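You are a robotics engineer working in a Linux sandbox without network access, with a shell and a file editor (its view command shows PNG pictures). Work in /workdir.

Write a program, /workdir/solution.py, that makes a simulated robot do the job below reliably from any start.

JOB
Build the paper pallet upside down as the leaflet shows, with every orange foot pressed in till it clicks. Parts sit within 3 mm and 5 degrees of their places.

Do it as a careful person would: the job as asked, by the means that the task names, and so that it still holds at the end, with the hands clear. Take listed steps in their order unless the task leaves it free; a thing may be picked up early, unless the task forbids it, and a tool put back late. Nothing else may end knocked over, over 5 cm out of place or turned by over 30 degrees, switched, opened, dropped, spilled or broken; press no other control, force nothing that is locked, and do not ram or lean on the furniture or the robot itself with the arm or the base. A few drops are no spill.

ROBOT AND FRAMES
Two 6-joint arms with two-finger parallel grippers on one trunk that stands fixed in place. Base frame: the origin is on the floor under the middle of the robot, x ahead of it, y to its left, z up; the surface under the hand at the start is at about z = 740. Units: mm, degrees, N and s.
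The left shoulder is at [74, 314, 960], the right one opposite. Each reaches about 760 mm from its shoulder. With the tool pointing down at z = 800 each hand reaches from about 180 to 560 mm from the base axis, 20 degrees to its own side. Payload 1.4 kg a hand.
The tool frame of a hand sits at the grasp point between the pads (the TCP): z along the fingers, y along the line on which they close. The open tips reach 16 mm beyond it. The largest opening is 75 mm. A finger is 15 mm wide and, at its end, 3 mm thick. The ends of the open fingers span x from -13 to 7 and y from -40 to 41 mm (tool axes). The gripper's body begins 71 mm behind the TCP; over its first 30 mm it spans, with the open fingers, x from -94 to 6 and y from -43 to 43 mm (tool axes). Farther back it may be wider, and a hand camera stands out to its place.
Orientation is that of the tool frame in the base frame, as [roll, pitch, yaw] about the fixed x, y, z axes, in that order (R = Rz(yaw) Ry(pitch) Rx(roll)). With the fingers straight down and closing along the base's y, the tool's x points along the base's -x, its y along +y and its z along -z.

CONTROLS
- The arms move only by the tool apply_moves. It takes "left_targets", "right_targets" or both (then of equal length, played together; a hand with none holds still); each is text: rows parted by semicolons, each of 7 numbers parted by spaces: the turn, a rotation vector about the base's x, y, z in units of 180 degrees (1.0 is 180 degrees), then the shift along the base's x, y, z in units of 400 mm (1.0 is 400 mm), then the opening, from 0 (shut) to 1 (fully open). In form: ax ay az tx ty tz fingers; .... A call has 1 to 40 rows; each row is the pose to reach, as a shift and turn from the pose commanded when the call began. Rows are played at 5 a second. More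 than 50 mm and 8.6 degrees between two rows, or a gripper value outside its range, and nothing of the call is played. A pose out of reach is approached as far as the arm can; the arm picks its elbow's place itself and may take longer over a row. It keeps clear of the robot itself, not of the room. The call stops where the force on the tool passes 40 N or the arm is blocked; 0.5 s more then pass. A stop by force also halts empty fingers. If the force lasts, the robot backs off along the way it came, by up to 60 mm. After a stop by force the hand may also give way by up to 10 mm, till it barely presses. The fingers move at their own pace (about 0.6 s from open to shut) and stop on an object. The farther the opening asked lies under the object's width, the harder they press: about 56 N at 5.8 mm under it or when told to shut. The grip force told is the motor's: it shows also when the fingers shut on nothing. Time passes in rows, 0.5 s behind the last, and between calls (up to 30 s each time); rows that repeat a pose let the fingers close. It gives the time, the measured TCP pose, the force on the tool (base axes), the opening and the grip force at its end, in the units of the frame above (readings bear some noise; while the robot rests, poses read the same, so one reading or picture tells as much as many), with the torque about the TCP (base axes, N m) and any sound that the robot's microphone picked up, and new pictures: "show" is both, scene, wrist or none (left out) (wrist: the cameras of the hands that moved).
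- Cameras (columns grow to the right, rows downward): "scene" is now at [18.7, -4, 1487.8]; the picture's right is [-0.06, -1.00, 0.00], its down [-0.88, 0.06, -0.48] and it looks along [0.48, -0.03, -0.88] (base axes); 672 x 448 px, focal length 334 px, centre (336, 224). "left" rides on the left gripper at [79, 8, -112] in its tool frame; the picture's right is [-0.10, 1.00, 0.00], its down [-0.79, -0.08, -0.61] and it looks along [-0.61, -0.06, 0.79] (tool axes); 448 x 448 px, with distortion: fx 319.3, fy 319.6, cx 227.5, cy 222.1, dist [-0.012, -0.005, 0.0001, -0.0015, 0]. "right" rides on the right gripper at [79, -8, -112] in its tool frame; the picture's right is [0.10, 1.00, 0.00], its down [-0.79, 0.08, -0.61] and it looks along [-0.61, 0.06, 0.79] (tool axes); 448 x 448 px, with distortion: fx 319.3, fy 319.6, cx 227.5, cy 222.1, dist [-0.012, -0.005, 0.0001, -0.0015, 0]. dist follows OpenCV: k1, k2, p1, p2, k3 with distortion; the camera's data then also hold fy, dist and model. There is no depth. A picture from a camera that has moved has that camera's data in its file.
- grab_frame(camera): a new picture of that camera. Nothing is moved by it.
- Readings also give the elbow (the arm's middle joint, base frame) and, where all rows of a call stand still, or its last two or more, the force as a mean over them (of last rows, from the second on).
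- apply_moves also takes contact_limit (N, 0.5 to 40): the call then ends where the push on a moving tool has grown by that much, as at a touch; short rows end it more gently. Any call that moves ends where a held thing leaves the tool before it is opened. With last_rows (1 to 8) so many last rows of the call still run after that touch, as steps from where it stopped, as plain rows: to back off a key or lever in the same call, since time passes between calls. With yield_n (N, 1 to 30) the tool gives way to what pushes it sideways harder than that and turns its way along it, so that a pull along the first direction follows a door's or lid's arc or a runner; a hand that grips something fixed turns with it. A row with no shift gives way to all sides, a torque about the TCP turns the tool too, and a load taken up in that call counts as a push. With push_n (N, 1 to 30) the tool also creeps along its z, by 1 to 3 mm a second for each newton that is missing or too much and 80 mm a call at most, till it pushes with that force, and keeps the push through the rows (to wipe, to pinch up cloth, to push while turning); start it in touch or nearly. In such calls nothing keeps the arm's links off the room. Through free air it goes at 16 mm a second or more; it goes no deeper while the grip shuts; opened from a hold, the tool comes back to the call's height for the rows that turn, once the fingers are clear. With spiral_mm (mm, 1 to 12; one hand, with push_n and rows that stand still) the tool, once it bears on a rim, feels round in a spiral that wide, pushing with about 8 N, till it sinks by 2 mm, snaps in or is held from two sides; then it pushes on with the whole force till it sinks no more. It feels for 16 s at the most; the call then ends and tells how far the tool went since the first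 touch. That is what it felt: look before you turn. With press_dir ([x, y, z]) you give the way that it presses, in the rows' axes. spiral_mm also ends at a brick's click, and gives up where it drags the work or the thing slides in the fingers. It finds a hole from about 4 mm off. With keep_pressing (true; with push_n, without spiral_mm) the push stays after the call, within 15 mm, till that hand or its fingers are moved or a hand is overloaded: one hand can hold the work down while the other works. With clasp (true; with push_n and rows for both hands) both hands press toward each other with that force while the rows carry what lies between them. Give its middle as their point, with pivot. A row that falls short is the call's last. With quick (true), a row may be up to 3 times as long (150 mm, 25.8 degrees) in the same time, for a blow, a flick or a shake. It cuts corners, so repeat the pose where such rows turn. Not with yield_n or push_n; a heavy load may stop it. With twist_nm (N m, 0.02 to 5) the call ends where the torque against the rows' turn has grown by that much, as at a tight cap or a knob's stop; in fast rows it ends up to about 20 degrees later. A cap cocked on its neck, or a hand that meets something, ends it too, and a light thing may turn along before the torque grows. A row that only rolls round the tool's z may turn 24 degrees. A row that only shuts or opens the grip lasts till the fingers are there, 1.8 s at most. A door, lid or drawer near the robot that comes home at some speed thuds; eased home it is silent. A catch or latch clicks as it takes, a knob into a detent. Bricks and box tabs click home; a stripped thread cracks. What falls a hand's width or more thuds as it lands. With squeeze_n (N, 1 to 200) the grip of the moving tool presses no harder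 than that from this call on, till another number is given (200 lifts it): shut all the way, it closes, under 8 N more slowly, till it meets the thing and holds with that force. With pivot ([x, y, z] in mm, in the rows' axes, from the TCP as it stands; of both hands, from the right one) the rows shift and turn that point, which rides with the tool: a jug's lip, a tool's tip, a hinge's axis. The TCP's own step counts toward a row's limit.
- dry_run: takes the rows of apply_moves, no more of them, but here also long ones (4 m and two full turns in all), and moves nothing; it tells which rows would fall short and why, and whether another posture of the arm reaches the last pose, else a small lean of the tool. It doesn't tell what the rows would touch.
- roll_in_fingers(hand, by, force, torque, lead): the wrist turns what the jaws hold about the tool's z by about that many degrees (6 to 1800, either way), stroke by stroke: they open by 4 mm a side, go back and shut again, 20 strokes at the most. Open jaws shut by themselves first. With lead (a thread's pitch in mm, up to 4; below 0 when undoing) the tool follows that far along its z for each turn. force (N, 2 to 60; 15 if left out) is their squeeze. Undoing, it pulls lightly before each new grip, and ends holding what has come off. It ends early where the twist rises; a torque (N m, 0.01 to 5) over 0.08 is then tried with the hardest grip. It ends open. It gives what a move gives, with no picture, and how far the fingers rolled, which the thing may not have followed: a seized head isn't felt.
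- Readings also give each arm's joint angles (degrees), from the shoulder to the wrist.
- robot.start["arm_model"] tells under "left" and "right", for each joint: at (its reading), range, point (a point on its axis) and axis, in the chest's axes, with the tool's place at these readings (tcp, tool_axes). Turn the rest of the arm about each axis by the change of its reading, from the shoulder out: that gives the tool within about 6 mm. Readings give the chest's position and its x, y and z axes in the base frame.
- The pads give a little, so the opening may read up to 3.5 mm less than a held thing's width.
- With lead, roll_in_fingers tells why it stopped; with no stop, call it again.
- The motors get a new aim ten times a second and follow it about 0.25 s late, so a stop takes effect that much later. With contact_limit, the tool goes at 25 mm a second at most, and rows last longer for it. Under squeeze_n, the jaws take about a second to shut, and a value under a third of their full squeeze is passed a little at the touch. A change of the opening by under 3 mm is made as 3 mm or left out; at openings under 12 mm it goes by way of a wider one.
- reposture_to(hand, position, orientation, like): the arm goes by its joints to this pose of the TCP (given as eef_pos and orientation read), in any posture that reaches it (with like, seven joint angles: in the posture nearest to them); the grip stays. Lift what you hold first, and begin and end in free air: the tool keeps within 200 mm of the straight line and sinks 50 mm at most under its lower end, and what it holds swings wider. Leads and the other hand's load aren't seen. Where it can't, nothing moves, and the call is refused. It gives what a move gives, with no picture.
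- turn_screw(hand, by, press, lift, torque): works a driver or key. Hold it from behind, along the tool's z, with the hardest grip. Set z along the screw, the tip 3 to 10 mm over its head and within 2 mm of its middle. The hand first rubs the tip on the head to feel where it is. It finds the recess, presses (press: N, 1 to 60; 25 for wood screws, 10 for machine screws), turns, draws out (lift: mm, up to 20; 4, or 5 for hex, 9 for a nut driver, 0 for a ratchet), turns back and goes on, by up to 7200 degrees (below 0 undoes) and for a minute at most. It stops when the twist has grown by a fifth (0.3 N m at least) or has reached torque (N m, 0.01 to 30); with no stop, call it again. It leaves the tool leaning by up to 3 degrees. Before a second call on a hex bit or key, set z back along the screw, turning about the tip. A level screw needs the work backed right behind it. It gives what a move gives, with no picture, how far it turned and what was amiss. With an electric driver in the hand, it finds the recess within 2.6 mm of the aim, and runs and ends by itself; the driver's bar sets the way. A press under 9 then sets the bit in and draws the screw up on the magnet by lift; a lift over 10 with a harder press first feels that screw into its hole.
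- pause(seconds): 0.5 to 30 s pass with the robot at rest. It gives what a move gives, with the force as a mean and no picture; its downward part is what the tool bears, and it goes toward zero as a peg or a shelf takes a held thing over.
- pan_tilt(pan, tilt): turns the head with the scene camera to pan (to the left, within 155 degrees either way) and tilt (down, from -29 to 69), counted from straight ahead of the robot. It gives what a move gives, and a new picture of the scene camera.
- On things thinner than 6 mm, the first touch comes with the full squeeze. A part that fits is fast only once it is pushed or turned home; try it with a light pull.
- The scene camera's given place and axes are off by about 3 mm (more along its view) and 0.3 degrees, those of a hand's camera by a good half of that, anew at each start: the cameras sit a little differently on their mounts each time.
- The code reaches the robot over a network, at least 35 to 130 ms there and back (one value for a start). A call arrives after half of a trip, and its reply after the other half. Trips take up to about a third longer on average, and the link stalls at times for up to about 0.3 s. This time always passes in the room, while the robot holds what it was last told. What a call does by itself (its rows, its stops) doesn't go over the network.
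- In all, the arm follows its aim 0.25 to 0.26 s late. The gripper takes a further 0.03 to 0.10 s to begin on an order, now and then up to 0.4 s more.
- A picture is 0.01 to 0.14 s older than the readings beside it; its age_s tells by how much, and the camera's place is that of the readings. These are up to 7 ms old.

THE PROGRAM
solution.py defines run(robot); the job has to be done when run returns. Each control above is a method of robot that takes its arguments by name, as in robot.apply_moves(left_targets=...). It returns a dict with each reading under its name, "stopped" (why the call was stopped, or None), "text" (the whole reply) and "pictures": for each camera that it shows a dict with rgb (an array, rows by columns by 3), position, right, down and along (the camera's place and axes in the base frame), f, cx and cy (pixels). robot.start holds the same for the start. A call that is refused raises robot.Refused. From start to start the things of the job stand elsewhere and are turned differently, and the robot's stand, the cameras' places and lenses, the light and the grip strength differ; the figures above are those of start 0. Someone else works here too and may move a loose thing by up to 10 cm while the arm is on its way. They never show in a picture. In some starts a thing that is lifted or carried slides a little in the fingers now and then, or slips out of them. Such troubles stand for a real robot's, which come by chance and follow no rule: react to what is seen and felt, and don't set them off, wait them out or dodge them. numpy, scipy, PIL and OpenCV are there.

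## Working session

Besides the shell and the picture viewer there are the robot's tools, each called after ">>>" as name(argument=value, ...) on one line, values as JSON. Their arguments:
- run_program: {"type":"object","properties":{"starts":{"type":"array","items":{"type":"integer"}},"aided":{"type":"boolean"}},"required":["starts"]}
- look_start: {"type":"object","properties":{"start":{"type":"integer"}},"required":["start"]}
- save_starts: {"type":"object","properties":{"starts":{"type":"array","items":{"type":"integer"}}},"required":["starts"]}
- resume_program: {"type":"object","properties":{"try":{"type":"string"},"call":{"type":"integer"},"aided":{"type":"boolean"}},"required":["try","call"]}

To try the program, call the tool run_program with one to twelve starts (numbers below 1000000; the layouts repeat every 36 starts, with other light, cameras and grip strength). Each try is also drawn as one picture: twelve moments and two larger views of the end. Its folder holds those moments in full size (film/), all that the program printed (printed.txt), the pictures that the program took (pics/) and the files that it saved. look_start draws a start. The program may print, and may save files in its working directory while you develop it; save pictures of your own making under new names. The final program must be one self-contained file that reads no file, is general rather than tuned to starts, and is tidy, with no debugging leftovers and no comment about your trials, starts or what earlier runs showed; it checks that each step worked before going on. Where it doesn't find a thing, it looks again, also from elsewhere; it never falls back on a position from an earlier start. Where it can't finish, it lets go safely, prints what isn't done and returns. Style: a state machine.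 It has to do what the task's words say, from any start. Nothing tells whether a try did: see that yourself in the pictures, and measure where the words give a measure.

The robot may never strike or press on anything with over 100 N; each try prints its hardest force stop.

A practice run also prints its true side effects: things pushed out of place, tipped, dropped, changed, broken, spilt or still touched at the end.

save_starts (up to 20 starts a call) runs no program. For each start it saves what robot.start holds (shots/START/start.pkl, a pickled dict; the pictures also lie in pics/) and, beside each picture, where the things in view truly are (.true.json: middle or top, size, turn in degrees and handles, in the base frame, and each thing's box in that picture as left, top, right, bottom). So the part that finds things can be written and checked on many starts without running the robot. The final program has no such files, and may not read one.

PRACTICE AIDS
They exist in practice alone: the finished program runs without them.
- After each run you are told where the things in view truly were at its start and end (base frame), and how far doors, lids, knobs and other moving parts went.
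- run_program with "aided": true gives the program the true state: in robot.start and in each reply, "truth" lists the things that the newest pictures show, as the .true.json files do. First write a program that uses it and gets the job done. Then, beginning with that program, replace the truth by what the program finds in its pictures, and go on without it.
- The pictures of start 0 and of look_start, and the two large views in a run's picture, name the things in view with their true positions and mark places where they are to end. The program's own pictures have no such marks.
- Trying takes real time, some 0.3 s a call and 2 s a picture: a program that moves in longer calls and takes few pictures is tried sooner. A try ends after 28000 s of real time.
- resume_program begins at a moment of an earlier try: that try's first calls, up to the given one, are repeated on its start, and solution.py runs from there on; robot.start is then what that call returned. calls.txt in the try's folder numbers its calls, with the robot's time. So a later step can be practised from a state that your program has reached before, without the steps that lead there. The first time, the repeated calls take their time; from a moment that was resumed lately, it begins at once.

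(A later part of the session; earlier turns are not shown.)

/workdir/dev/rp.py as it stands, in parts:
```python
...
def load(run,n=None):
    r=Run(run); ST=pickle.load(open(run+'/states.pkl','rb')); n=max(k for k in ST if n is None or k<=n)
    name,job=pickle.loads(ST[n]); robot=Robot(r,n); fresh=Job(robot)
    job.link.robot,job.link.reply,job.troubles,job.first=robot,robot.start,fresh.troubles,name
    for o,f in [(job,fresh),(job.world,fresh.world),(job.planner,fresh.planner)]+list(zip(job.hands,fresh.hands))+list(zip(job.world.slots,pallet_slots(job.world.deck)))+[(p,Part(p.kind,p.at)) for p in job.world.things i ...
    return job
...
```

```bash
cd /workdir; cat src/h_planner.py; cat src/e_plan.py
```

```text
# ---------------------------------------------------------------- planning

RELAY_COST, RAKE_COST = 0.9, 0.6
ROLLING_RADIUS, EASY_REACH = 204.0, 570.0
MOST_DECK_SHIFT, MOST_DECK_TURN = 41.0, 18.0
GYRATIONS = {"deck": 190.0, "runner": 130.0}
RAKE_TURNS = np.array([rot_z(yaw) @ rot_y(-lean) @ DOWN @ rot_z(roll)
                       for yaw in (-20, 0, 20) for lean in range(22, 77, 6) for roll in range(-90, 91, 30)])


def dragged(board, point, by):
    """The deck or a runner as it lies once one of its points has been drawn along."""
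    lever = np.cross(UP, point - board.place) / GYRATIONS[board.kind]
    shift = np.linalg.solve(np.eye(3) + np.outer(lever, lever), by)
    return Part(board.kind, nudged(board.at, np.r_[shift, 0, 0, math.degrees(lever @ shift / GYRATIONS[board.kind])]))


class Planner:
    """Chooses the next transfer: straight to a slot, by way of a free spot, or to get at a part."""

    def __init__(self, arms, world):
        self.arms, self.world = arms, world
        self.fetched = []

    def nearest_arm(self, place):
        return min(self.arms, key=lambda arm: np.linalg.norm(place - arm_base(arm.side)))

    def stand(self, part, things, cost=0.0, grasps=None):
        obstacles = [thing for thing in things if thing is not part] + ROBOT_BODY
        return Stand(part, self.arms, grasps or GRASPS[part.kind], obstacles, cost)

    def target(self, slot, things):
        """The stand in a slot. A foot is held so that the camera sees its end and the hole."""
        stand = self.stand(Part(slot.kind, slot.release), things)
        if slot.kind == "foot":
            stand.costs += [0.04 * max(grasp.lean + 6, 0) if -57 < grasp.lean < 15 else np.inf
                            for _, grasp in stand.options]
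        return stand

    def free_spots(self, things, room):
        """Spots of the table with this much room round them, the roomiest of each patch, with their room."""
        spots = []
        for corner in [np.array([x, y, TABLE]) for x in (300, 440, 580) for y in range(-600, 601, 150)]:
            patch = level_grid(corner, 70, 14).reshape(-1, 3)
            gaps = np.min([thing.distance(patch + 15 * UP) for thing in things + ROBOT_BODY], axis=0)
            gaps = np.minimum(gaps, depth_inside(self.world.outline, patch) - 30)
            best = (np.minimum(gaps, room + 40) - 0.05 * np.linalg.norm(patch - corner, axis=1)).argmax()
            if gaps[best] > room:
                spots.append((patch[best], gaps[best]))
        return spots

    def relays(self, kind):
        """Stands on the deck in which the part is upright and can be taken afresh, also by the other arm."""
        deck, things = self.world.deck, self.world.things
        lanes = [(a + b) / 2 for a, b in zip(COLUMNS, COLUMNS[1:])]
        parts = [Part(kind, deck.at @ pose((x, y, DECK_HALF[2] + RESTS[kind][0][1]), rot_z(90)))
                 for x in lanes for y in ((0,) if kind == "runner" else (-90, 0, 90))]
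        others = [thing for thing in things if thing is not deck]
        return [self.stand(part, things, RELAY_COST + 0.3 * (kind == "foot")) for part in parts
                if clearance(raised(part.at, 15)[None], part_balls(part), others)[0] > 12]

    def route(self, parts, slots):
        """The cost and the first transfer of the best route from one of these parts to one of these slots."""
        things = self.world.things
        if slots[0].kind == "runner" and parts:
            base = arm_base(self.nearest_arm(np.mean([part.place for part in self.world.loose("runner")], axis=0)).side)
            slots = [max(slots, key=lambda slot: np.linalg.norm(slot.at[:3, 3] - base))]
        targets = [self.target(slot, [thing for thing in things if [thing] != parts]) for slot in slots]
        sources = [self.stand(part, things, part.failures) for part in parts]
        sources = [source for source in sources if np.isfinite(source.costs).any()]
        cost, first = cheapest_route(sources, [], targets)
        if sources and cost > 2 * RELAY_COST + 1:
            cost, first = cheapest_route(sources, self.relays(slots[0].kind), targets)
        if first:
            first.slot = next((slot for slot in slots if np.allclose(slot.release, first.goal)), None)
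        return cost, first

    def placement(self, part, arm, grasp, take, spots, others):
        """The transfer that sets the part, held at this tool pose, down on the handiest of these spots."""
        across = unit(take[:3, 1] - part.axis * (take[:3, 1] @ part.axis))
        level = np.array([np.cross(across, part.axis), across, part.axis]) @ part.at[:3, :3]
        rests = [(sense * tilt, height) for tilt, height in RESTS[part.kind][:2]
                 for sense in ((1, -1) if tilt else (1,))]
        rests += [(180, CORE_HALF)] * (part.kind == "core")
        rests = [pose(height * UP, rot_y(tilt) @ level) for tilt, height in rests]
        rests.append(shifted(nearest_pose(part, part.at_rest(0)), -part.place * [1, 1, 0]))
        goals = np.array([pose(spot, rot_z(turn)) @ rest
                          for spot, _ in spots for rest in rests for turn in range(0, 360, 20)])
        puts, out = goals @ inverse(part.at) @ take, (goals[:, :3, 3] - arm_base(arm.side))[:, :2]
        costs = np.repeat([math.exp((48 - gap) / 20) for _, gap in spots], len(goals) // len(spots))
        costs += ((np.linalg.norm(out, axis=1) - 400) / 130) ** 2
        costs += 0.4 * (1 + (unit(out) * goals[:, :2, 2]).sum(axis=1))
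        lying = np.abs(goals[:, 2, 2]) < 0.5
        costs += {"core": 3.0 * lying, "foot": 1.5 * ~lying, "runner": 0}[part.kind]
        costs += 0.5 * reach_costs(arm, puts, grasp.opening, others + ROBOT_BODY)
        for best in np.argsort(costs)[:np.isfinite(costs).sum()]:
            goal, balls = goals[best][None], part_balls(part)
            if clearance(raised(goal, 2 - clearance(goal, balls, [])[0]), balls, others)[0] > 0:
                return Transfer(part, arm, grasp, take, puts[best], costs[best], goals[best])
        return None

    def spots_for(self, part, others):
        return self.free_spots(others, 60 if part.kind == "runner" else 48)

    def set_aside(self, hand, grasp):
        """The transfer that frees a hand of what it holds, or None."""
        part = Part(hand.held.kind, hand.tool @ hand.hold)
        others = [thing for thing in self.world.things if thing is not hand.held]
        spots = self.spots_for(part, others)
        return self.placement(part, hand, grasp, hand.tool, spots, others) if spots else None

    def fetch(self, part, things, away_from=None):
        """The transfer that sets the part down where it is easy to take, or None."""
        others = [thing for thing in things if thing is not part]
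        stand = Stand(part, self.arms, AWKWARD_GRASPS[part.kind], things + ROBOT_BODY)
        spots = [(spot, gap) for spot, gap in self.spots_for(part, others)
                 if away_from is None or np.linalg.norm(spot - away_from) > 200]
        best, order = None, np.argsort(stand.costs)
        for option in np.r_[order[:6], order[6:120:8]] if spots else ():
            if stand.costs[option] + 0.3 < (best.cost if best else np.inf):
                transfer = self.placement(part, *stand.options[option], stand.tools[option], spots, others)
                if transfer:
                    transfer.cost += stand.costs[option]
                    best = transfer if best is None or transfer.cost < best.cost else best
        slide = self.runner_pull if part.kind == "runner" else self.rake
        slide = slide(part, others) if away_from is None and not (best and best.cost < 2.2) else None
        return min(filter(None, (best, slide)), key=lambda transfer: transfer.cost, default=None)

    def rake_ways(self, part, home, others):
        """Costs, directions and lengths of the best clear ways home; a lying foot rolls round in a circle."""
        lengths, ways = np.arange(15, 226, 15), []
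        if part.kind == "foot" and abs(part.axis[2]) < 0.8:
            apex, angles = pose(part.place - ROLLING_RADIUS * part.axis), np.degrees(lengths / ROLLING_RADIUS)
            tracks = [(unit(sense * np.cross(UP, part.axis) + 0.3 * unit(home)), 0.0,
                       [apex @ pose(turn=rot_z(sense * angle)) @ inverse(apex) @ part.at for angle in angles])
                      for sense in (-1, 1)]
        else:
            tracks = [(way, 3 * (way @ part.axis) ** 2, [shifted(part.at, length * way) for length in lengths[:6]])
                      for way in [rot_z(angle) @ unit(home) for angle in range(-48, 49, 12)]]
        for way, cost, poses in tracks:
            gaps = clearance(raised(poses, 8), part_balls(part), others)
            clear = np.cumprod(gaps > min(gaps[0], 2) - 1).sum()
            left = part.place + home - np.array(poses)[:clear, :3, 3]
            gains = np.linalg.norm(home) - np.linalg.norm(left[:, :2], axis=1)
            if clear >= 3 and gains.max() > 15:
                slow = 0.08 * max(40 - gains[:6].max(), 0) + 0.5 * max(3 - gains[0], 0)
                ways.append((cost + 30 / gains.max() + slow, way, lengths[clear - 1]))
        return sorted(ways, key=lambda way: way[0])[:2]

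    def rake(self, part, others):
        """The stroke of the shut fingers, over a far part or in a core's bore, that draws it nearer; or None."""
        arm = self.nearest_arm(part.place)
        home = (arm_base(arm.side) - part.place) * [1, 1, 0]
        if np.linalg.norm(home) < 600:
            return None
        upright, balls, best = abs(part.axis[2]) > 0.8, hand_balls(arm.side, 0), None
        top = part.place + UP * (part.bounds()[1][2] - part.place[2] if upright else SOLIDS[part.kind][0][0][0])
        by_bore = upright and part.kind == "core"
        hooks = np.array([(-short, 8, 1.5 + short / 8) for short in (0, 4, 8)] if by_bore else
                         [(behind, depth, 25 / behind - depth / 30)
                          for behind in (32, 40, 48, 56) for depth in (3, 10, 17)])
        turns = rot_z(heading(-home)) @ RAKE_TURNS
        for way_cost, way, length in self.rake_ways(part, home, others):
            tips = np.array([pose(top - behind * way - depth * UP, turn)
                             for behind, depth, _ in hooks for turn in turns])
            tools, (behind, depth, costs) = tips @ pose(-FINGER_END * UP), np.repeat(hooks, len(turns), axis=0).T
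            costs = RAKE_COST + costs + way_cost + 0.35 * reach_costs(arm, tools, 0, others + ROBOT_BODY)
            options = np.argsort(costs)[:np.isfinite(costs).sum()]
            if len(options) and not by_bore:
                options = options[clearance(tools[options], balls, [part]) > -2]
            for option in options[:60]:
                stroke = 60 if by_bore else min(length + 15, 2 * behind[option])
                twist = np.r_[stroke * way - (21 - depth[option]) * UP, 12 * np.cross(unit(home), UP)]
                path = np.array([nudged(tips[option], share * twist) for share in np.linspace(0, 1, 13)])
                path = path @ pose(-FINGER_END * UP)
                askew = 0 if upright else (first_touch(path, balls, part) - part.place) @ part.axis
                cost = costs[option] + max(askew * (part.axis @ unit(home)), 0) / 12
                if (cost < (best.cost if best else np.inf) and clearance(path[3::3], balls, others).min() > 1
                        and not arm.calibration.overreach(path).any()):
                    goal = shifted(part.at, 0.6 * stroke * way)
                    best = Transfer(part, arm, STROKE, tools[option], path[-1], cost, goal)
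        return best

    def ways_to_fetch(self, part):
        """Costs and transfers that bring a part within easy reach, or clear a neighbour out of its way."""
        things, fetch = self.world.things, self.fetch(part, self.world.things)
        again = 2.5 * self.fetched.count(part) + part.failures
        ways = [(fetch.cost + again, fetch)] if fetch else []
        if not fetch or fetch.cost + again > 4:
            others = [other for other in self.world.loose() if 0 < np.linalg.norm(other.place - part.place) < 230]
            for other in sorted(others, key=lambda other: np.linalg.norm(other.place - part.place))[:3]:
                fetch = self.fetch(other, things, part.place)
                if fetch:
                    freed = self.fetch(part, [thing for thing in things if thing is not other])
                    own = 0.5 * fetch.cost + 2.5 * self.fetched.count(other) + other.failures
                    ways.append((own + again + (freed.cost if freed else 12), fetch))
        return ways

    def walled_in(self):
        """The loose feet that would be much harder to take once cores and runners stand on the deck."""
        world = self.world
        fixed = [thing for thing in world.things if thing.kind not in STEPS] + ROBOT_BODY
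        built = [Part(slot.kind, slot.at) for slot in world.slots]

        def cost(foot, obstacles):
            return min(Stand(foot, self.arms, AWKWARD_GRASPS["foot"], obstacles + [foot]).costs.min(), 20)

        near = [foot for foot in world.loose("foot")
                if world.deck.distance(foot.place) < 130 and foot not in self.fetched]
        return [foot for foot in near if cost(foot, fixed + built) > max(cost(foot, fixed) + 0.7, 1.8)]

    def in_the_way(self, slots):
        """The loose parts that lie where the parts of these slots have to go."""
        points = np.vstack([carry(raised(slot.at, up), part_balls(slot)[:, :3]) for slot in slots for up in (0, 30)])
        room = 12 if slots[0].kind == "runner" else 28
        return [part for part in self.world.loose() if part.distance(points).min() < room]

    def next_transfer(self, slots):
        """What to move next so that one of these slots gets filled, or None."""
        fixed = [thing for thing in self.world.things if thing not in self.world.loose()]
        slots = [slot for slot in slots if np.isfinite(self.target(slot, fixed).costs).any()]
        if not slots:
            return None
        ways = [] if self.world.seated() else [way for foot in self.walled_in() for way in self.ways_to_fetch(foot)]
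        ways = [way for way in ways if way[0] < 10]
        if not ways:
            parts = self.in_the_way(slots)[:1] or self.world.loose(slots[0].kind)
            ways = [self.route([part for part in parts if part.kind == slots[0].kind], slots)]
            if ways[0][0] > 6.5:
                ways += [(cost + 3.5, fetch) for part in parts for cost, fetch in self.ways_to_fetch(part)]
        cost, best = min(ways, key=lambda way: way[0])
        return best if np.isfinite(cost) else None

    def hardest_slot(self, deck, enough=20.0):
        """The cost of the hardest slot with the deck lying so, up to enough; far out, the arm also presses weakly."""
        fixed = [deck] + [thing for thing in self.world.things if thing.kind == "leaflet"]
        slots, worst = pallet_slots(deck), 0.0
        outs = [min(np.linalg.norm((slot.at[:3, 3] - arm_base(side))[:2]) for side in SIDES) for slot in slots]
        for number in np.argsort(outs)[::-1]:
            worst = max(worst, (outs[number] - EASY_REACH) / 20)
            if worst < enough:
                built = [Part(slot.kind, slot.at) for slot in slots[:number]]
                worst = max(worst, self.target(slots[number], fixed + built).costs.min())
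        return min(worst, enough)

    def best_pull(self, board, holes, lengths, judge, least):
        """The pull with the shut fingers in a hole of a board that the judge rates best, if below least; else None."""
        others, best = [thing for thing in self.world.things if thing is not board] + ROBOT_BODY, None
        for x, y in holes:
            hole = Part("foot", board.at @ pose((x, y, -FOOT_HALF - 3)))
            hooks = [(arm, np.vstack([grasp.tools(hole, arm.side) for grasp in HOOKS[board.kind]]))
                     for arm in self.arms]
            hooks = [(arm, tools, reach_costs(arm, tools, 0, others)) for arm, tools in hooks]
            hooks = [hook for hook in hooks if np.isfinite(hook[2]).any()]
            for way, length in itertools.product(SPINS[::2, :3, 0], lengths) if hooks else ():
                moved = dragged(board, hole.place, length * way)
                if depth_inside(self.world.outline, carry(moved.at, np.c_[holes, np.zeros(len(holes))])).min() < 10:
                    continue
                cost = 0.004 * length + judge(moved, least - 0.004 * length)
                for arm, tools, costs in hooks if cost < least else ():
                    costs = cost + 0.03 * (costs + reach_costs(arm, shifted(tools, (length + 25) * way), 0, others))
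                    if costs.min() < least:
                        least, hook = costs.min(), tools[costs.argmin()]
                        best = Transfer(board, arm, HOOK, hook, shifted(hook, length * way), least, moved.at)
        return best

    def deck_pull(self):
        """If a slot is hardly within reach, the short pull at the deck that helps most, or what clears its way."""
        world = self.world
        others = [thing for thing in world.things if thing is not world.deck] + ROBOT_BODY

        def judge(deck, enough):
            change = twist_between(world.deck_found, deck.at)
            met = [other for other in others if deck.gap_to(other) < (15 if other.kind == "runner" else 3)]
            if (np.linalg.norm(change[:3]) > MOST_DECK_SHIFT or abs(change[5]) > MOST_DECK_TURN
                    or 0.3 * len(met) > enough or any(other.kind not in STEPS for other in met)):
                return np.inf
            return 0.3 * len(met) + self.hardest_slot(deck, enough - 0.3 * len(met))

        least = self.hardest_slot(world.deck) - 0.4
        pull = self.best_pull(world.deck, HOLES, (40, 30, 20, 10), judge, least) if least > 1.5 else None
        if pull is None:
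            return None
        met = [part for part in world.loose() if part.failures < 2 and Part("deck", pull.goal).gap_to(part) < 3]
        clearing = self.fetch(met[0], world.things, world.deck.place) if met else None
        return clearing or pull

    def runner_pull(self, runner, others):
        """The pull that draws a runner to where the fingers can grip it, or else at least nearer; or None."""
        base = arm_base(self.nearest_arm(runner.place).side)

        def judge(moved, _):
            gaps = clearance(raised([runner.at, moved.at], 8), part_balls(runner), others)
            if gaps[1] < min(gaps[0], 2) - 3:
                return np.inf
            before, after = (np.linalg.norm((at[:3, 3] - base)[:2]) for at in (runner.at, moved.at))
            nearer = 11 - (before - after) / 25 if before > max(after + 15, EASY_REACH) else np.inf
            return min(2 * RAKE_COST + self.stand(moved, others).costs.min(), nearer)

        return self.best_pull(runner, [(-HOLE_OUT, 0), (HOLE_OUT, 0)], (100, 70, 45), judge, 12.0)

    def press(self, slot):
        """The arm and the tool pose with which to press a foot, with the wrist as near above it as can be; or None."""
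        stand = self.stand(slot.part, self.world.things, grasps=PRESSES)
        wrists = np.array([arm_chain(arm.side, arm.calibration.joints(tool))[1][2]
                           for (arm, _), tool in zip(stand.options, stand.tools)])
        costs = stand.costs + ((wrists - slot.part.place)[:, :2] ** 2).sum(axis=1) / 55 ** 2
        option = costs.argmin()
        return (stand.options[option][0], stand.tools[option]) if np.isfinite(costs[option]) else None


# ------------------------------------------------------------------ grasps

DOWN = np.diag([-1.0, 1, -1])
PAD = np.array([-3.0, 0, 1])
FINGER_END = 16.0
ROBOT_BODY = [Part("robot", pose((0, 0, 585)), [(np.array([166.0, 440, 300]), 0.0, False)]),
              Part("robot", pose((0, 0, 1200)), [(np.array([60.0, 60, 400]), 0.0, True)])] + [
              Part("robot", pose(arm_base(side)), [(np.array([55.0, 55, 90]), 0.0, True)]) for side in SIDES]


def finger_rows(width):
    """Slices through a finger, from its tip back: z, least and greatest x, inner and outer y."""
    z = np.array([14.0, 4, -8, -21, -35, -49, -63])
    back = np.interp(z, [-58, -48, -35, -20, 0, 16], [-95, -80, -59, -39, -16, -6])
    return np.c_[z, back, np.full(7, 6.0), np.full(7, width / 2), width / 2 + 4 + 0.3 * (14 - z)]


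def hand_balls(side, width):
    """Balls that fill the hand at an opening: x, y, z and radius in the tool's frame."""
    balls = [(x, y, -84, 18) for x in (-80, -56, -32, -8) for y in (-28, 0, 28)]
    balls += [(-44, 0, -125, 38), (-44, 0, -190, 68)]
    balls += [(25, 0, -128, 12), (55, 0, -128, 12), (87, 8 * SIDES[side], -123, 20)]
    for z, back, front, inner, outer in finger_rows(width):
        radius = (outer - inner) / 2
        for x in np.linspace(back + radius, front - radius, 2 if z > 0 else 4):
            balls += [(x, sense * (inner + radius), z, radius) for sense in (-1, 1)]
    return np.array(balls)


def part_balls(part):
    if part.kind == "runner":
        return np.array([(x, y, 0, 11) for x in np.linspace(-142, 142, 15) for y in (-20, 0, 20)])
    return np.array([(0, 0, z, 26) for z in ((-24, 0, 28) if part.kind == "foot" else (-16, 16))])


def clearance(tools, balls, obstacles):
    """For each tool pose, the least gap between its balls and the table or the obstacles, up to 30."""
    points = (tools[:, :3, :3] @ balls[:, :3].T + tools[:, :3, 3:]).transpose(0, 2, 1).reshape(-1, 3)
    radii = np.tile(balls[:, 3], len(tools))
    low, high = points.T - radii - 30, points.T + radii + 30
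    gaps = np.minimum(points[:, 2] - TABLE - radii, 30)
    for obstacle in obstacles:
        least, most = obstacle.bounds()
        near = np.flatnonzero((low[0] < most[0]) & (high[0] > least[0]) & (low[1] < most[1]) & (high[1] > least[1])
                              & (low[2] < most[2]))
        gaps[near] = np.minimum(gaps[near], obstacle.distance(points[near]) - radii[near] - obstacle.margin)
    return gaps.reshape(len(tools), -1).min(axis=1)


def first_touch(tools, balls, part):
    """The middle of the ball that first meets the part as the tool goes through these poses."""
    points = np.array([carry(tool, balls[:, :3]) for tool in tools])
    gaps = part.distance(points) - balls[:, 3]
    step = np.maximum(gaps.min(axis=1), 0).argmin()
    return points[step, gaps[step].argmin()]


class Grasp:
    """A way to hold a part: how far along it, how the hand leans against it, and the width held.

    An awkward grasp may also stop short of the part's middle, or close askew to it.
    With no width, it is a touch with the tips of the shut fingers.
    """

    def __init__(self, along, lean, width, cost=0.0, short=0.0, skew=0.0):
        self.along, self.lean, self.width, self.cost, self.short, self.skew = along, lean, width, cost, short, skew
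        self.opening = 72 if skew else min(width + 16, 72) if width else 0
        self.point = PAD + short * UP if width else np.array([-6 * np.sign(lean), 0, FINGER_END])

    def tools(self, part, side):
        """The tool poses that hold the part in this way."""
        turn = rot_y(self.lean) @ DOWN
        if part.kind == "runner":
            tip = FINGER_END * math.cos(math.radians(self.lean)) + 6 * abs(math.sin(math.radians(self.lean)))
            return part.at @ SPINS[[0, len(SPINS) // 2]] @ pose((self.along, 0, tip - 4.5), turn)
        first = UP if abs(part.axis[2]) < 0.8 else part.place - arm_base(side)
        across = unit(np.cross(part.axis, first))
        frame = pose(part.place + part.axis * self.along, np.c_[np.cross(across, part.axis), across, part.axis])
        return frame @ SPINS @ pose(turn=rot_x(self.skew) @ turn) @ pose(-self.point)


def hole_slant(along, lean):
    """How slantwise the hand's camera sees the best hole of a runner held in this way; infinite if it sees none."""
    holes = (np.array([[-HOLE_OUT, 0, 0], [HOLE_OUT, 0, 0]]) - [along, 0, 0]) @ rot_y(lean) @ DOWN
    angles = np.degrees(np.arctan2(79 - holes[:, 0], 115 + holes[:, 2]))
    return np.where((angles > 9) & (angles < 51), np.abs(angles - lean), np.inf).min()


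SPINS = np.array([pose(turn=rot_z(angle)) for angle in range(0, 360, 12)])
GRASPS = {
    "core": [Grasp(16, lean, 44, 0.004 * abs(lean)) for lean in range(-64, 65, 8)]
            + [Grasp(21, lean, 44, 0.5 + (short / 11) ** 2, short)
               for lean in (-56, -62, -66, -69) for short in (7, 13, 19)],
    "foot": [Grasp(35, lean, 48, 0.008 * abs(lean)) for lean in range(-84, 85, 6)],
    "runner": [Grasp(along, lean, 58, 0.01 * abs(along) + (hole_slant(along, lean) / 50) ** 2)
               for along in range(-90, 91, 15) for lean in range(-45, 28, 9) if hole_slant(along, lean) < 90],
}
PRESSES = [Grasp(FOOT_HALF, lean, 0) for lean in range(-60, 31, 3)]
HOOKS = {"deck": [grasp for grasp in PRESSES if abs(grasp.lean) < 20],
         "runner": [grasp for grasp in PRESSES[2::2] if grasp.lean < 20]}
STROKE, HOOK = Grasp(0, 0, 0), Grasp(0, 0, 0)
AWKWARD_GRASPS = {
    "core": [Grasp(along, lean, 44, (short / 11) ** 2, short) for along in (-16, 0, 16, 23) for short in (0, 7, 13, 19)
             for lean in range(-132, 133, 6)],
    "foot": [Grasp(along, sense * lean, width, (short / 9) ** 2 + (skew / 22) ** 2, short, skew)
             for along, width in ((35, 48), (8, 34), (-14, 34), (-30, 34))
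             for short in (0, 6, 11) for skew in (0, -18, 18, -34, 34)
             for lean in range(24, 157, 12) for sense in (-1, 1) if short < 11 or width < 48]
            + [Grasp(-34, lean, 34, 2.4 + (skew / 22) ** 2, 14, skew)
               for lean in range(-153, -131, 3) for skew in range(-24, 25, 8)],
    "runner": [Grasp(along, lean, 58, 0.01 * abs(along))
               for along in range(-125, 126, 25) for lean in range(-60, 61, 15)],
}


def backed_off(tools, share=1.0):
    """Where the hand waits and looks before it goes in to these poses."""
    return shifted(tools, share * (35 * UP - 55 * tools[..., :3, 2]))


def reach_costs(arm, tools, width, obstacles):
    """How awkward it is to go to each pose, back off from it and lift from it; infinite if it can't be done."""
    ways = np.array([tools, backed_off(tools, 0.35), backed_off(tools), raised(tools, 70)])
    beyond = arm.calibration.overreach(ways)
    ways[..., :3, 3] -= beyond
    beyond = np.linalg.norm(beyond, axis=-1)
    joints = arm.calibration.joints(ways)
    room = np.minimum(joint_room(joints[0]), joint_room(joints[1:]).min(axis=0) + 2)
    costs = np.full(len(tools), np.inf)
    fit = np.flatnonzero((room > 3) & (beyond[0] == 0) & (beyond[1] < 4) & (tools[:, 2, 2] < 0.15))
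    if len(fit):
        gaps = clearance(ways[:3, fit].reshape(-1, 4, 4), hand_balls(arm.side, width), obstacles)
        gap = gaps.reshape(3, -1).min(axis=0)
        lean, roll = np.arccos(-tools[fit, 2, 2].clip(-1, 1)), np.abs(tools[fit, 2, 1])
        bend = np.degrees(np.sqrt((arm.calibration.slack(tools[fit]) + 1.8) / 64.5)) - 8
        costs[fit] = (np.where(gap > 0.5, 2.5 * np.exp(-gap.clip(0) / 4), np.inf) + 2 * np.exp(-room[fit] / 8)
                      + 2 * np.exp(-bend / 10) + 0.6 * lean ** 2 + 0.5 * roll + roll ** 2)
    for failed in arm.failed_poses:
        costs += np.exp(-(((tools - failed)[:, :3] / [0.4, 0.4, 0.4, 40]) ** 2).sum(axis=(1, 2)))
    return costs


class Stand:
    """A pose in which a part rests, with the cost and the best tool pose for each arm and grasp there."""

    def __init__(self, part, arms, grasps, obstacles, cost=0.0):
        self.part, self.cost = part, cost
        self.options = [(arm, grasp) for arm in arms for grasp in grasps]
        tools = np.array([grasp.tools(part, arm.side) for arm, grasp in self.options])
        costs = np.empty(tools.shape[:2])
        for arm, opening in {(arm, grasp.opening) for arm, grasp in self.options}:
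            these = [(a, grasp.opening) == (arm, opening) for a, grasp in self.options]
            flat = reach_costs(arm, tools[these].reshape(-1, 4, 4), opening, obstacles)
            costs[these] = flat.reshape(-1, tools.shape[1])
        self.costs = costs.min(axis=1) + [grasp.cost / 2 for _, grasp in self.options]
        self.tools = tools[np.arange(len(tools)), costs.argmin(axis=1)]


class Transfer:
    """One arm taking a part at one tool pose and putting it down at another."""

    def __init__(self, part, arm, grasp, take, put, cost, goal=None):
        self.part, self.arm, self.grasp, self.take, self.put = part, arm, grasp, take, put
        self.cost, self.origin, self.goal, self.slot = cost, part.at, goal, None

    @classmethod
    def between(cls, source, target):
        costs = source.costs + target.costs + source.cost + target.cost
        best = int(costs.argmin())
        arm, grasp = source.options[best]
        return cls(source.part, arm, grasp, source.tools[best], target.tools[best], costs[best], target.part.at)


def cheapest_route(sources, relays, targets):
    """The cheapest chain of up to three transfers from a source to a target: its cost and its first transfer."""
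    onward = {target: 0.0 for target in targets}
    for _ in range(2):
        onward.update({relay: min(Transfer.between(relay, stand).cost + rest for stand, rest in onward.items())
                       for relay in relays})
    routes = [(Transfer.between(source, stand), rest) for source in sources for stand, rest in onward.items()]
    routes = [(first.cost + rest, first) for first, rest in routes]
    return min(routes, key=lambda route: route[0], default=(np.inf, None))
```

```bash
cd /workdir; ls runs/053_start396/pics | sed -n 295,320p; sed -n 255,300p runs/053_start396/calls.txt | cut -c1-200; cat runs/053_start396/printed.txt; cat dev/sh.py
```

```text
393_left.json
393_left.png
397_left.json
397_left.png
399_left.json
399_left.png
401_left.json
401_left.png
405_scene.json
405_scene.png
407_left.json
407_left.png
409_left.json
409_left.png
415_left.json
415_left.png
417_left.json
417_left.png
419_left.json
419_left.png
421_left.json
421_left.png
425_scene.json
425_scene.png
427_right.json
427_right.png
255 507.5 s apply_moves
256 509.5 s apply_moves
257 509.6 s grab_frame
258 515.4 s apply_moves
259 515.5 s grab_frame
260 518.2 s apply_moves
261 518.2 s grab_frame
262 521.1 s apply_moves
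263 521.2 s grab_frame
264 524.8 s apply_moves
265 524.8 s grab_frame
266 526.8 s apply_moves
267 526.9 s grab_frame
268 528.8 s apply_moves
269 530.4 s apply_moves
270 532.6 s apply_moves
271 532.6 s grab_frame
272 533.8 s pause
273 534.0 s grab_frame
274 540.0 s apply_moves
275 540.1 s grab_frame
276 545.2 s apply_moves
277 545.3 s grab_frame
278 547.1 s apply_moves
279 547.2 s grab_frame
280 549.2 s apply_moves
281 550.6 s apply_moves
282 552.5 s apply_moves
283 555.0 s apply_moves
284 557.0 s apply_moves
285 557.0 s grab_frame
286 563.9 s apply_moves
287 564.0 s grab_frame
288 566.6 s apply_moves
289 566.7 s grab_frame
290 569.5 s apply_moves
291 569.6 s grab_frame
292 572.4 s apply_moves
293 572.5 s grab_frame
294 574.3 s apply_moves
295 574.4 s grab_frame
296 576.0 s apply_moves
297 577.6 s apply_moves
298 579.8 s apply_moves
299 579.8 s grab_frame
300 587.1 s apply_moves
Trouble: a foot is not where it was let go
Trouble: a foot lies otherwise than planned
Not done: 1 of the foot parts not in place, 1 feet not clicked in
# contact sheet of recorded pictures: sh.py RUN cols size n n n ...
import sys,glob,cv2,numpy as np
run,cols,size=sys.argv[1],int(sys.argv[2]),int(sys.argv[3]); ims=[]
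for n in sys.argv[4:]:
    f=glob.glob('%s/pics/%03d_*.png'%(run,int(n)))[0]; im=cv2.imread(f)
    if im.shape[1]>448: im=im[0:400,100:500]
    im=cv2.resize(im,(size,size),interpolation=cv2.INTER_AREA); cv2.putText(im,n,(4,18),0,.6,(0,255,255),2); ims.append(im)
ims+=[ims[0]*0]*(-len(ims)%cols)
cv2.imwrite('dev/a.png',np.vstack([np.hstack(ims[i:i+cols]) for i in range(0,len(ims),cols)]))
```

```bash
cd /workdir; ls runs/053_start396/pics | grep png | awk -F_ '$1>=283 && $1<=325' | tr '\n' ' '; python dev/sh.py runs/053_start396 4 300 287 289 291 293 295 299 $(ls runs/053_start396/pics | grep png | awk -F_ '$1>=300 && $1<=313 {print $1}')
```

```text
284_left.png 286_scene.png 288_left.png 290_left.png 294_left.png 296_left.png 298_left.png 300_left.png 303_left.png 305_left.png 309_left.png 311_left.png 313_scene.png 315_left.png 317_left.png 323_left.png 325_left.png Traceback (most recent call last):
  File "/workdir/dev/sh.py", line 5, in <module>
    f=glob.glob('%s/pics/%03d_*.png'%(run,int(n)))[0]; im=cv2.imread(f)
      ~~~~~~~~~~~~~~~~~~~~~~~~~~~~~~~~~~~~~~~~~~~~^^^
IndexError: list index out of range
```

View /workdir/dev/a.png

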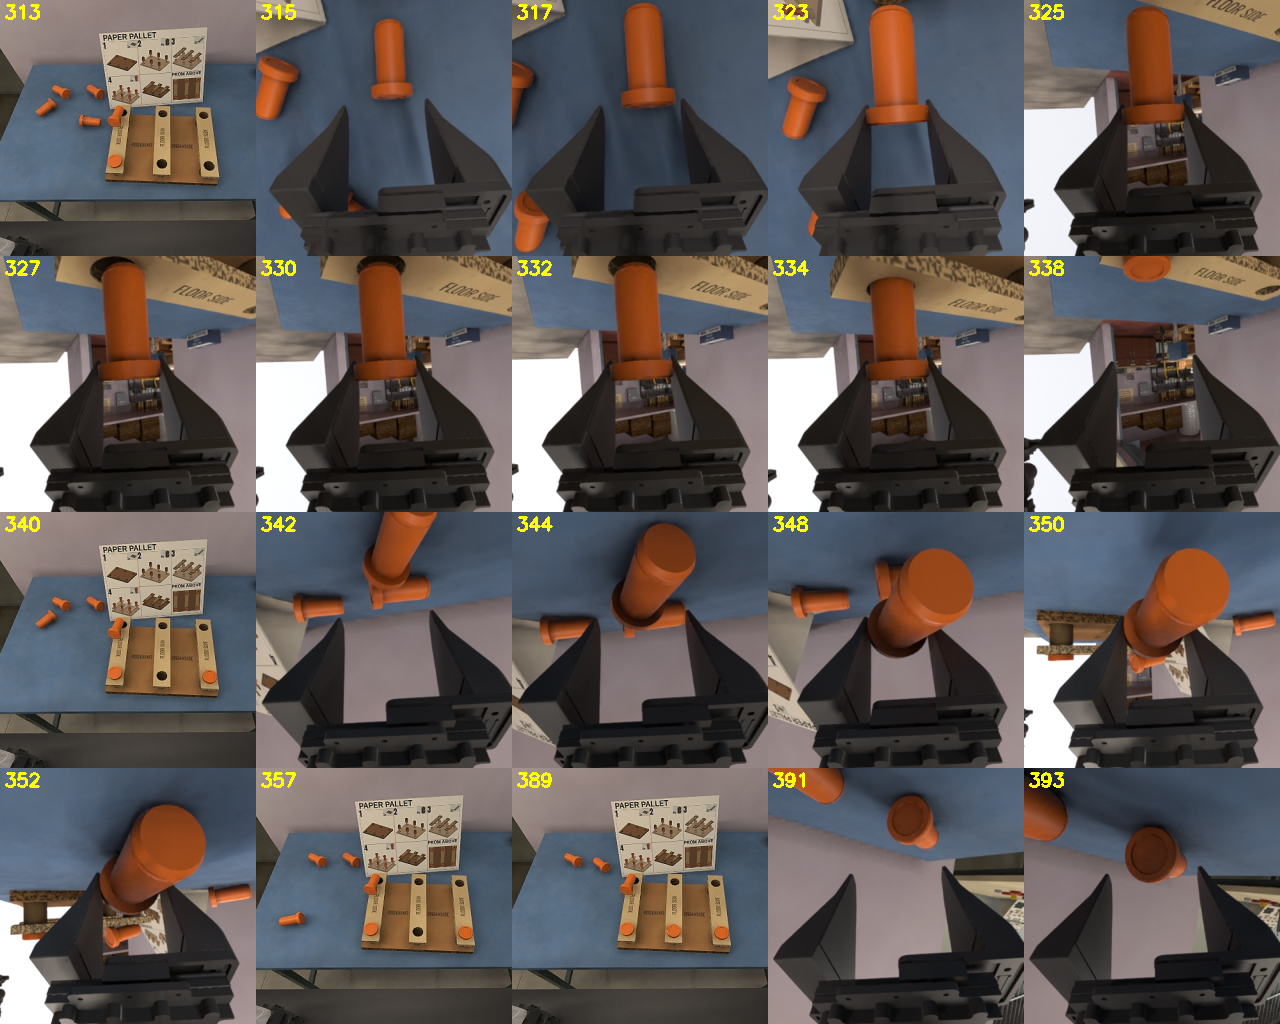

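```bash
cd /workdir; python dev/sh.py runs/053_start396 4 330 286 288 290 294 296 298 300 303 305 309 311 313
```

```text
(no output)
```

View /workdir/dev/a.png

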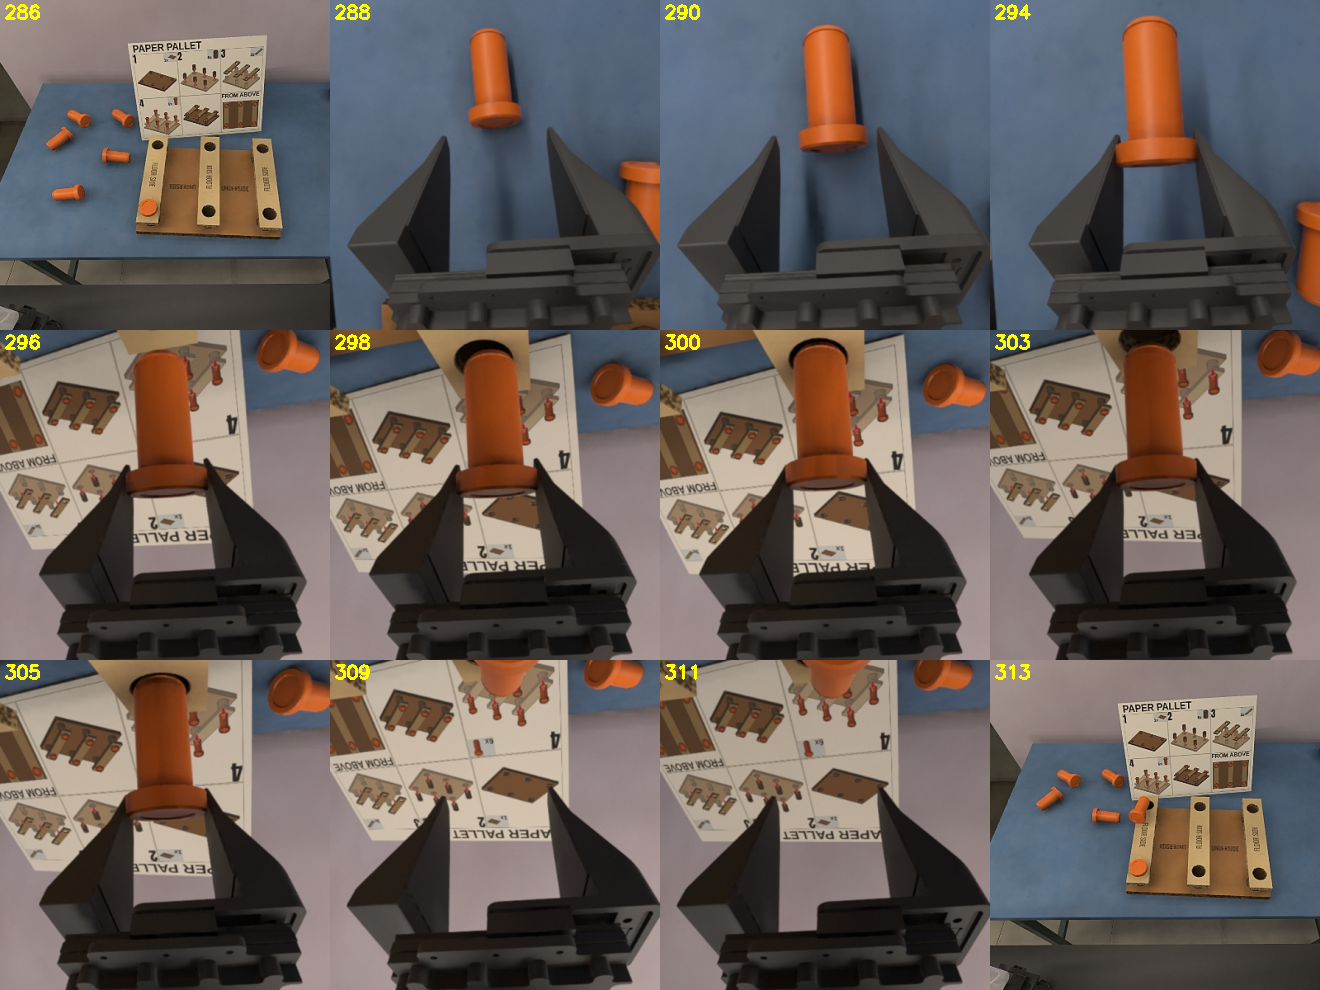

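```bash
cd /workdir; cat solution.py; sed -n 300,315p runs/053_start396/calls.txt; ls runs/053_start396; python - <<'E'
import json
for n in ('303_left','305_left','309_left'):
    d=json.load(open('/workdir/runs/053_start396/pics/%s.json'%n)); print(n,{k:d[k] for k in ('position','along')})
E
```

```text
def run(robot):
    print('heard', robot.start.get('heard'), 'time', robot.start.get('time'))
    for t in robot.grab_frame(camera='scene')['truth']:
        if 'foot' in t['name'] or 'runner' in t['name']: print(t['name'], t['centre'], t['tilt'])
300 587.1 s apply_moves
301 587.2 s grab_frame
302 595.0 s apply_moves
303 595.0 s grab_frame
304 597.0 s apply_moves
305 597.0 s grab_frame
306 599.1 s apply_moves
307 602.0 s apply_moves
308 604.2 s apply_moves
309 604.3 s grab_frame
310 607.7 s apply_moves
311 607.8 s grab_frame
312 610.6 s apply_moves
313 610.6 s grab_frame
314 612.3 s apply_moves
315 614.5 s apply_moves
calls.txt
film
film.png
pics
printed.txt
solution.py
303_left {'position': [442.1, 139.1, 907.8], 'along': [0.9817, -0.1793, 0.0641]}
305_left {'position': [441.5, 141.9, 896.6], 'along': [0.9818, -0.176, 0.0721]}
309_left {'position': [399.0, 147.9, 937.3], 'along': [0.9796, -0.1728, 0.1026]}
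```

>>> resume_program(try="053_start396", call=304, aided=true)

```text
start 396: the program ran to its end; ended at 597 s after 1 calls; force stops 0; side effects: none; picture: runs/058_start396/film.png
truly, at the start (base frame, mm): pallet deck middle [468.0, -40.0, 750.0], turned -93.0 degrees; pallet core middle [314.0, 221.0, 770.0], turned 81.0 degrees; pallet core middle [288.0, 304.0, 770.0], turned 159.0 degrees; pallet core middle [381.0, 388.0, 770.0], turned 161.0 degrees; pallet core middle [370.0, 298.0, 770.0], turned -54.0 degrees; pallet core middle [478.0, 524.0, 770.0], turned -45.0 degrees; pallet core middle [548.0, 346.0, 770.0], turned -180.0 degrees; pallet runner middle [432.0, -293.0, 748.0], turned -90.0 degrees; pallet runner middle [464.0, -391.0, 748.0], turned -89.0 degrees; pallet foot middle [514.0, 221.0, 781.0], turned -81.0 degrees; pallet foot middle [764.0, 263.0, 761.0], turned -40.0 degrees; pallet foot middle [448.0, 383.0, 761.0], turned 170.0 degrees; pallet foot middle [587.0, 256.0, 761.0], turned -177.0 degrees; pallet foot middle [764.0, 421.0, 761.0], turned 126.0 degrees
truly, at the end (base frame, mm): pallet deck middle [468.0, -39.0, 750.0], turned -93.0 degrees; pallet core middle [366.0, 126.0, 780.0], turned -122.0 degrees; pallet core middle [570.0, -205.0, 780.0], turned 117.0 degrees; pallet core middle [578.0, -44.0, 780.0], turned 171.0 degrees; pallet core middle [358.0, -33.0, 780.0], turned -64.0 degrees; pallet core middle [585.0, 115.0, 780.0], turned -92.0 degrees; pallet core middle [350.0, -193.0, 780.0], turned 151.0 degrees; pallet runner middle [460.0, -199.0, 812.0], turned -93.0 degrees; pallet runner middle [468.0, -39.0, 812.0], turned -93.0 degrees; pallet runner middle [475.0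, 120.0, 812.0], turned 88.0 degrees; pallet foot middle [366.0, 126.0, 793.0], turned -105.0 degrees; pallet foot middle [764.0, 263.0, 761.0], turned -40.0 degrees; pallet foot middle [556.0, 133.0, 839.0], turned -104.0 degrees; pallet foot middle [350.0, -194.0, 793.0], turned 131.0 degrees; pallet foot middle [764.0, 421.0, 761.0], turned 126.0 degrees; pallet foot middle [661.0, 463.0, 761.0], turned 138.0 degrees
heard None time 597.0
pallet runner [460.0, -199.0, 812.0] 0
pallet runner [468.0, -39.0, 812.0] 0
pallet runner [475.0, 120.0, 812.0] 0
pallet foot [366.0, 126.0, 793.0] 0
pallet foot [764.0, 263.0, 761.0] 84
pallet foot [556.0, 133.0, 839.0] 81
pallet foot [350.0, -194.0, 793.0] 0
pallet foot [764.0, 421.0, 761.0] 84
pallet foot [661.0, 463.0, 761.0] 84
```

```bash
cd /workdir; cat > solution.py <<'E'
def run(robot):
    s=robot.start
    print('heard', s.get('heard'), 'time', s.get('time'), s.get('left_eef_pos'), s.get('left_orientation'), s.get('left_force'), s.get('left_width'), s.get('left_joint angles'))
    for cam in ('scene','left'):
      for t in robot.grab_frame(camera=cam)['truth']:
        if ('foot' in t['name'] and t['centre'][2]>800) or 'runner' in t['name']: print(cam, t['name'], t['centre'], t['tilt'], {k:v for k,v in t.items() if k not in ('name','centre','tilt','box','size')})
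E
```

```text
(no output)
```

>>> resume_program(try="053_start396", call=267, aided=true)

```text
start 396: the program ran to its end; ended at 527 s after 2 calls; force stops 0; side effects: pp foot2 is still touched; picture: runs/059_start396/film.png
truly, at the start (base frame, mm): pallet deck middle [468.0, -40.0, 750.0], turned -93.0 degrees; pallet core middle [314.0, 221.0, 770.0], turned 81.0 degrees; pallet core middle [288.0, 304.0, 770.0], turned 159.0 degrees; pallet core middle [381.0, 388.0, 770.0], turned 161.0 degrees; pallet core middle [370.0, 298.0, 770.0], turned -54.0 degrees; pallet core middle [478.0, 524.0, 770.0], turned -45.0 degrees; pallet core middle [548.0, 346.0, 770.0], turned -180.0 degrees; pallet runner middle [432.0, -293.0, 748.0], turned -90.0 degrees; pallet runner middle [464.0, -391.0, 748.0], turned -89.0 degrees; pallet foot middle [514.0, 221.0, 781.0], turned -81.0 degrees; pallet foot middle [764.0, 263.0, 761.0], turned -40.0 degrees; pallet foot middle [448.0, 383.0, 761.0], turned 170.0 degrees; pallet foot middle [587.0, 256.0, 761.0], turned -177.0 degrees; pallet foot middle [764.0, 421.0, 761.0], turned 126.0 degrees
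truly, at the end (base frame, mm): pallet deck middle [467.0, -39.0, 750.0], turned -93.0 degrees; pallet core middle [366.0, 126.0, 780.0], turned -124.0 degrees; pallet core middle [570.0, -205.0, 780.0], turned 116.0 degrees; pallet core middle [578.0, -44.0, 780.0], turned 171.0 degrees; pallet core middle [358.0, -33.0, 780.0], turned -64.0 degrees; pallet core middle [586.0, 116.0, 780.0], turned -92.0 degrees; pallet core middle [349.0, -193.0, 780.0], turned 151.0 degrees; pallet runner middle [460.0, -199.0, 812.0], turned -93.0 degrees; pallet runner middle [468.0, -39.0, 812.0], turned -93.0 degrees; pallet runner middle [478.0, 120.0, 815.0], turned 88.0 degrees; pallet foot middle [366.0, 125.0, 796.0], turned -101.0 degrees; pallet foot middle [764.0, 263.0, 761.0], turned -40.0 degrees; pallet foot middle [585.0, 116.0, 858.0], turned -154.0 degrees; pallet foot middle [587.0, 256.0, 761.0], turned -177.0 degrees; pallet foot middle [764.0, 421.0, 761.0], turned 126.0 degrees; pallet leaflet middle [785.0, -15.0, 873.0], turned -85.0 degrees
heard None time 526.9 [578.2, 118.3, 900.4] [-171.8, 56.0, 179.9] [-1.4, -0.3, 3.9] 46.3 [21.2, 29.9, 0.0, 101.8, -7.7, 99.3, 11.8]
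scene pallet runner [460.0, -199.0, 812.0] 0 {'yaw': -93.0, 'foot_top_z': [804.0, 820.0]}
scene pallet runner [468.0, -39.0, 812.0] 0 {'yaw': -93.0, 'foot_top_z': [804.0, 820.0]}
scene pallet runner [478.0, 120.0, 815.0] 1 {'yaw': 88.0, 'foot_top_z': [803.0, 826.0]}
scene pallet foot [585.0, 116.0, 858.0] 10 {'yaw': -154.0, 'foot_top_z': [811.0, 904.0]}
left pallet runner [460.0, -199.0, 812.0] 0 {'yaw': -93.0, 'foot_top_z': [804.0, 820.0]}
left pallet runner [468.0, -39.0, 812.0] 0 {'yaw': -93.0, 'foot_top_z': [804.0, 820.0]}
left pallet runner [478.0, 120.0, 815.0] 1 {'yaw': 88.0, 'foot_top_z': [803.0, 826.0]}
left pallet foot [585.0, 116.0, 858.0] 10 {'yaw': -154.0, 'foot_top_z': [811.0, 904.0]}
```

>>> resume_program(try="053_start396", call=268, aided=true)

```text
start 396: the program ran to its end; ended at 529 s after 2 calls; force stops 0; side effects: pp foot2 is still touched; pp runner2 is still touched; picture: runs/060_start396/film.png
truly, at the start (base frame, mm): pallet deck middle [468.0, -40.0, 750.0], turned -93.0 degrees; pallet core middle [314.0, 221.0, 770.0], turned 81.0 degrees; pallet core middle [288.0, 304.0, 770.0], turned 159.0 degrees; pallet core middle [381.0, 388.0, 770.0], turned 161.0 degrees; pallet core middle [370.0, 298.0, 770.0], turned -54.0 degrees; pallet core middle [478.0, 524.0, 770.0], turned -45.0 degrees; pallet core middle [548.0, 346.0, 770.0], turned -180.0 degrees; pallet runner middle [432.0, -293.0, 748.0], turned -90.0 degrees; pallet runner middle [464.0, -391.0, 748.0], turned -89.0 degrees; pallet foot middle [514.0, 221.0, 781.0], turned -81.0 degrees; pallet foot middle [764.0, 263.0, 761.0], turned -40.0 degrees; pallet foot middle [448.0, 383.0, 761.0], turned 170.0 degrees; pallet foot middle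 [587.0, 256.0, 761.0], turned -177.0 degrees; pallet foot middle [764.0, 421.0, 761.0], turned 126.0 degrees
truly, at the end (base frame, mm): pallet deck middle [468.0, -39.0, 750.0], turned -93.0 degrees; pallet core middle [368.0, 123.0, 783.0], turned -124.0 degrees; pallet core middle [570.0, -205.0, 780.0], turned 116.0 degrees; pallet core middle [578.0, -44.0, 780.0], turned 171.0 degrees; pallet core middle [358.0, -33.0, 780.0], turned -64.0 degrees; pallet core middle [349.0, -193.0, 780.0], turned 151.0 degrees; pallet runner middle [460.0, -199.0, 812.0], turned -93.0 degrees; pallet runner middle [468.0, -39.0, 812.0], turned -93.0 degrees; pallet runner middle [493.0, 111.0, 842.0], turned 88.0 degrees; pallet foot middle [380.0, 115.0, 848.0], turned -101.0 degrees; pallet foot middle [764.0, 263.0, 761.0], turned -40.0 degrees; pallet foot middle [596.0, 112.0, 855.0], turned -153.0 degrees; pallet foot middle [587.0, 256.0, 761.0], turned -177.0 degrees; pallet foot middle [764.0, 421.0, 761.0], turned 126.0 degrees; pallet leaflet middle [785.0, -15.0, 873.0], turned -85.0 degrees
heard None time 528.8 [586.2, 115.1, 896.3] [-169.4, 59.2, -178.0] [0.1, -0.1, 5.1] 46.3 [21.2, 31.3, 0.0, 103.5, -14.1, 99.4, 11.8]
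scene pallet runner [460.0, -199.0, 812.0] 0 {'yaw': -93.0, 'foot_top_z': [804.0, 820.0]}
scene pallet runner [468.0, -39.0, 812.0] 0 {'yaw': -93.0, 'foot_top_z': [804.0, 820.0]}
scene pallet runner [493.0, 111.0, 841.0] 15 {'yaw': 88.0, 'foot_top_z': [796.0, 887.0]}
scene pallet foot [380.0, 115.0, 848.0] 15 {'yaw': -101.0, 'foot_top_z': [801.0, 894.0]}
scene pallet foot [596.0, 112.0, 855.0] 14 {'yaw': -153.0, 'foot_top_z': [807.0, 903.0]}
left pallet runner [460.0, -199.0, 812.0] 0 {'yaw': -93.0, 'foot_top_z': [804.0, 820.0]}
left pallet runner [468.0, -39.0, 812.0] 0 {'yaw': -93.0, 'foot_top_z': [804.0, 820.0]}
left pallet runner [493.0, 111.0, 842.0] 15 {'yaw': 88.0, 'foot_top_z': [795.0, 888.0]}
left pallet foot [380.0, 115.0, 848.0] 15 {'yaw': -101.0, 'foot_top_z': [801.0, 895.0]}
left pallet foot [596.0, 112.0, 855.0] 14 {'yaw': -153.0, 'foot_top_z': [807.0, 903.0]}
```

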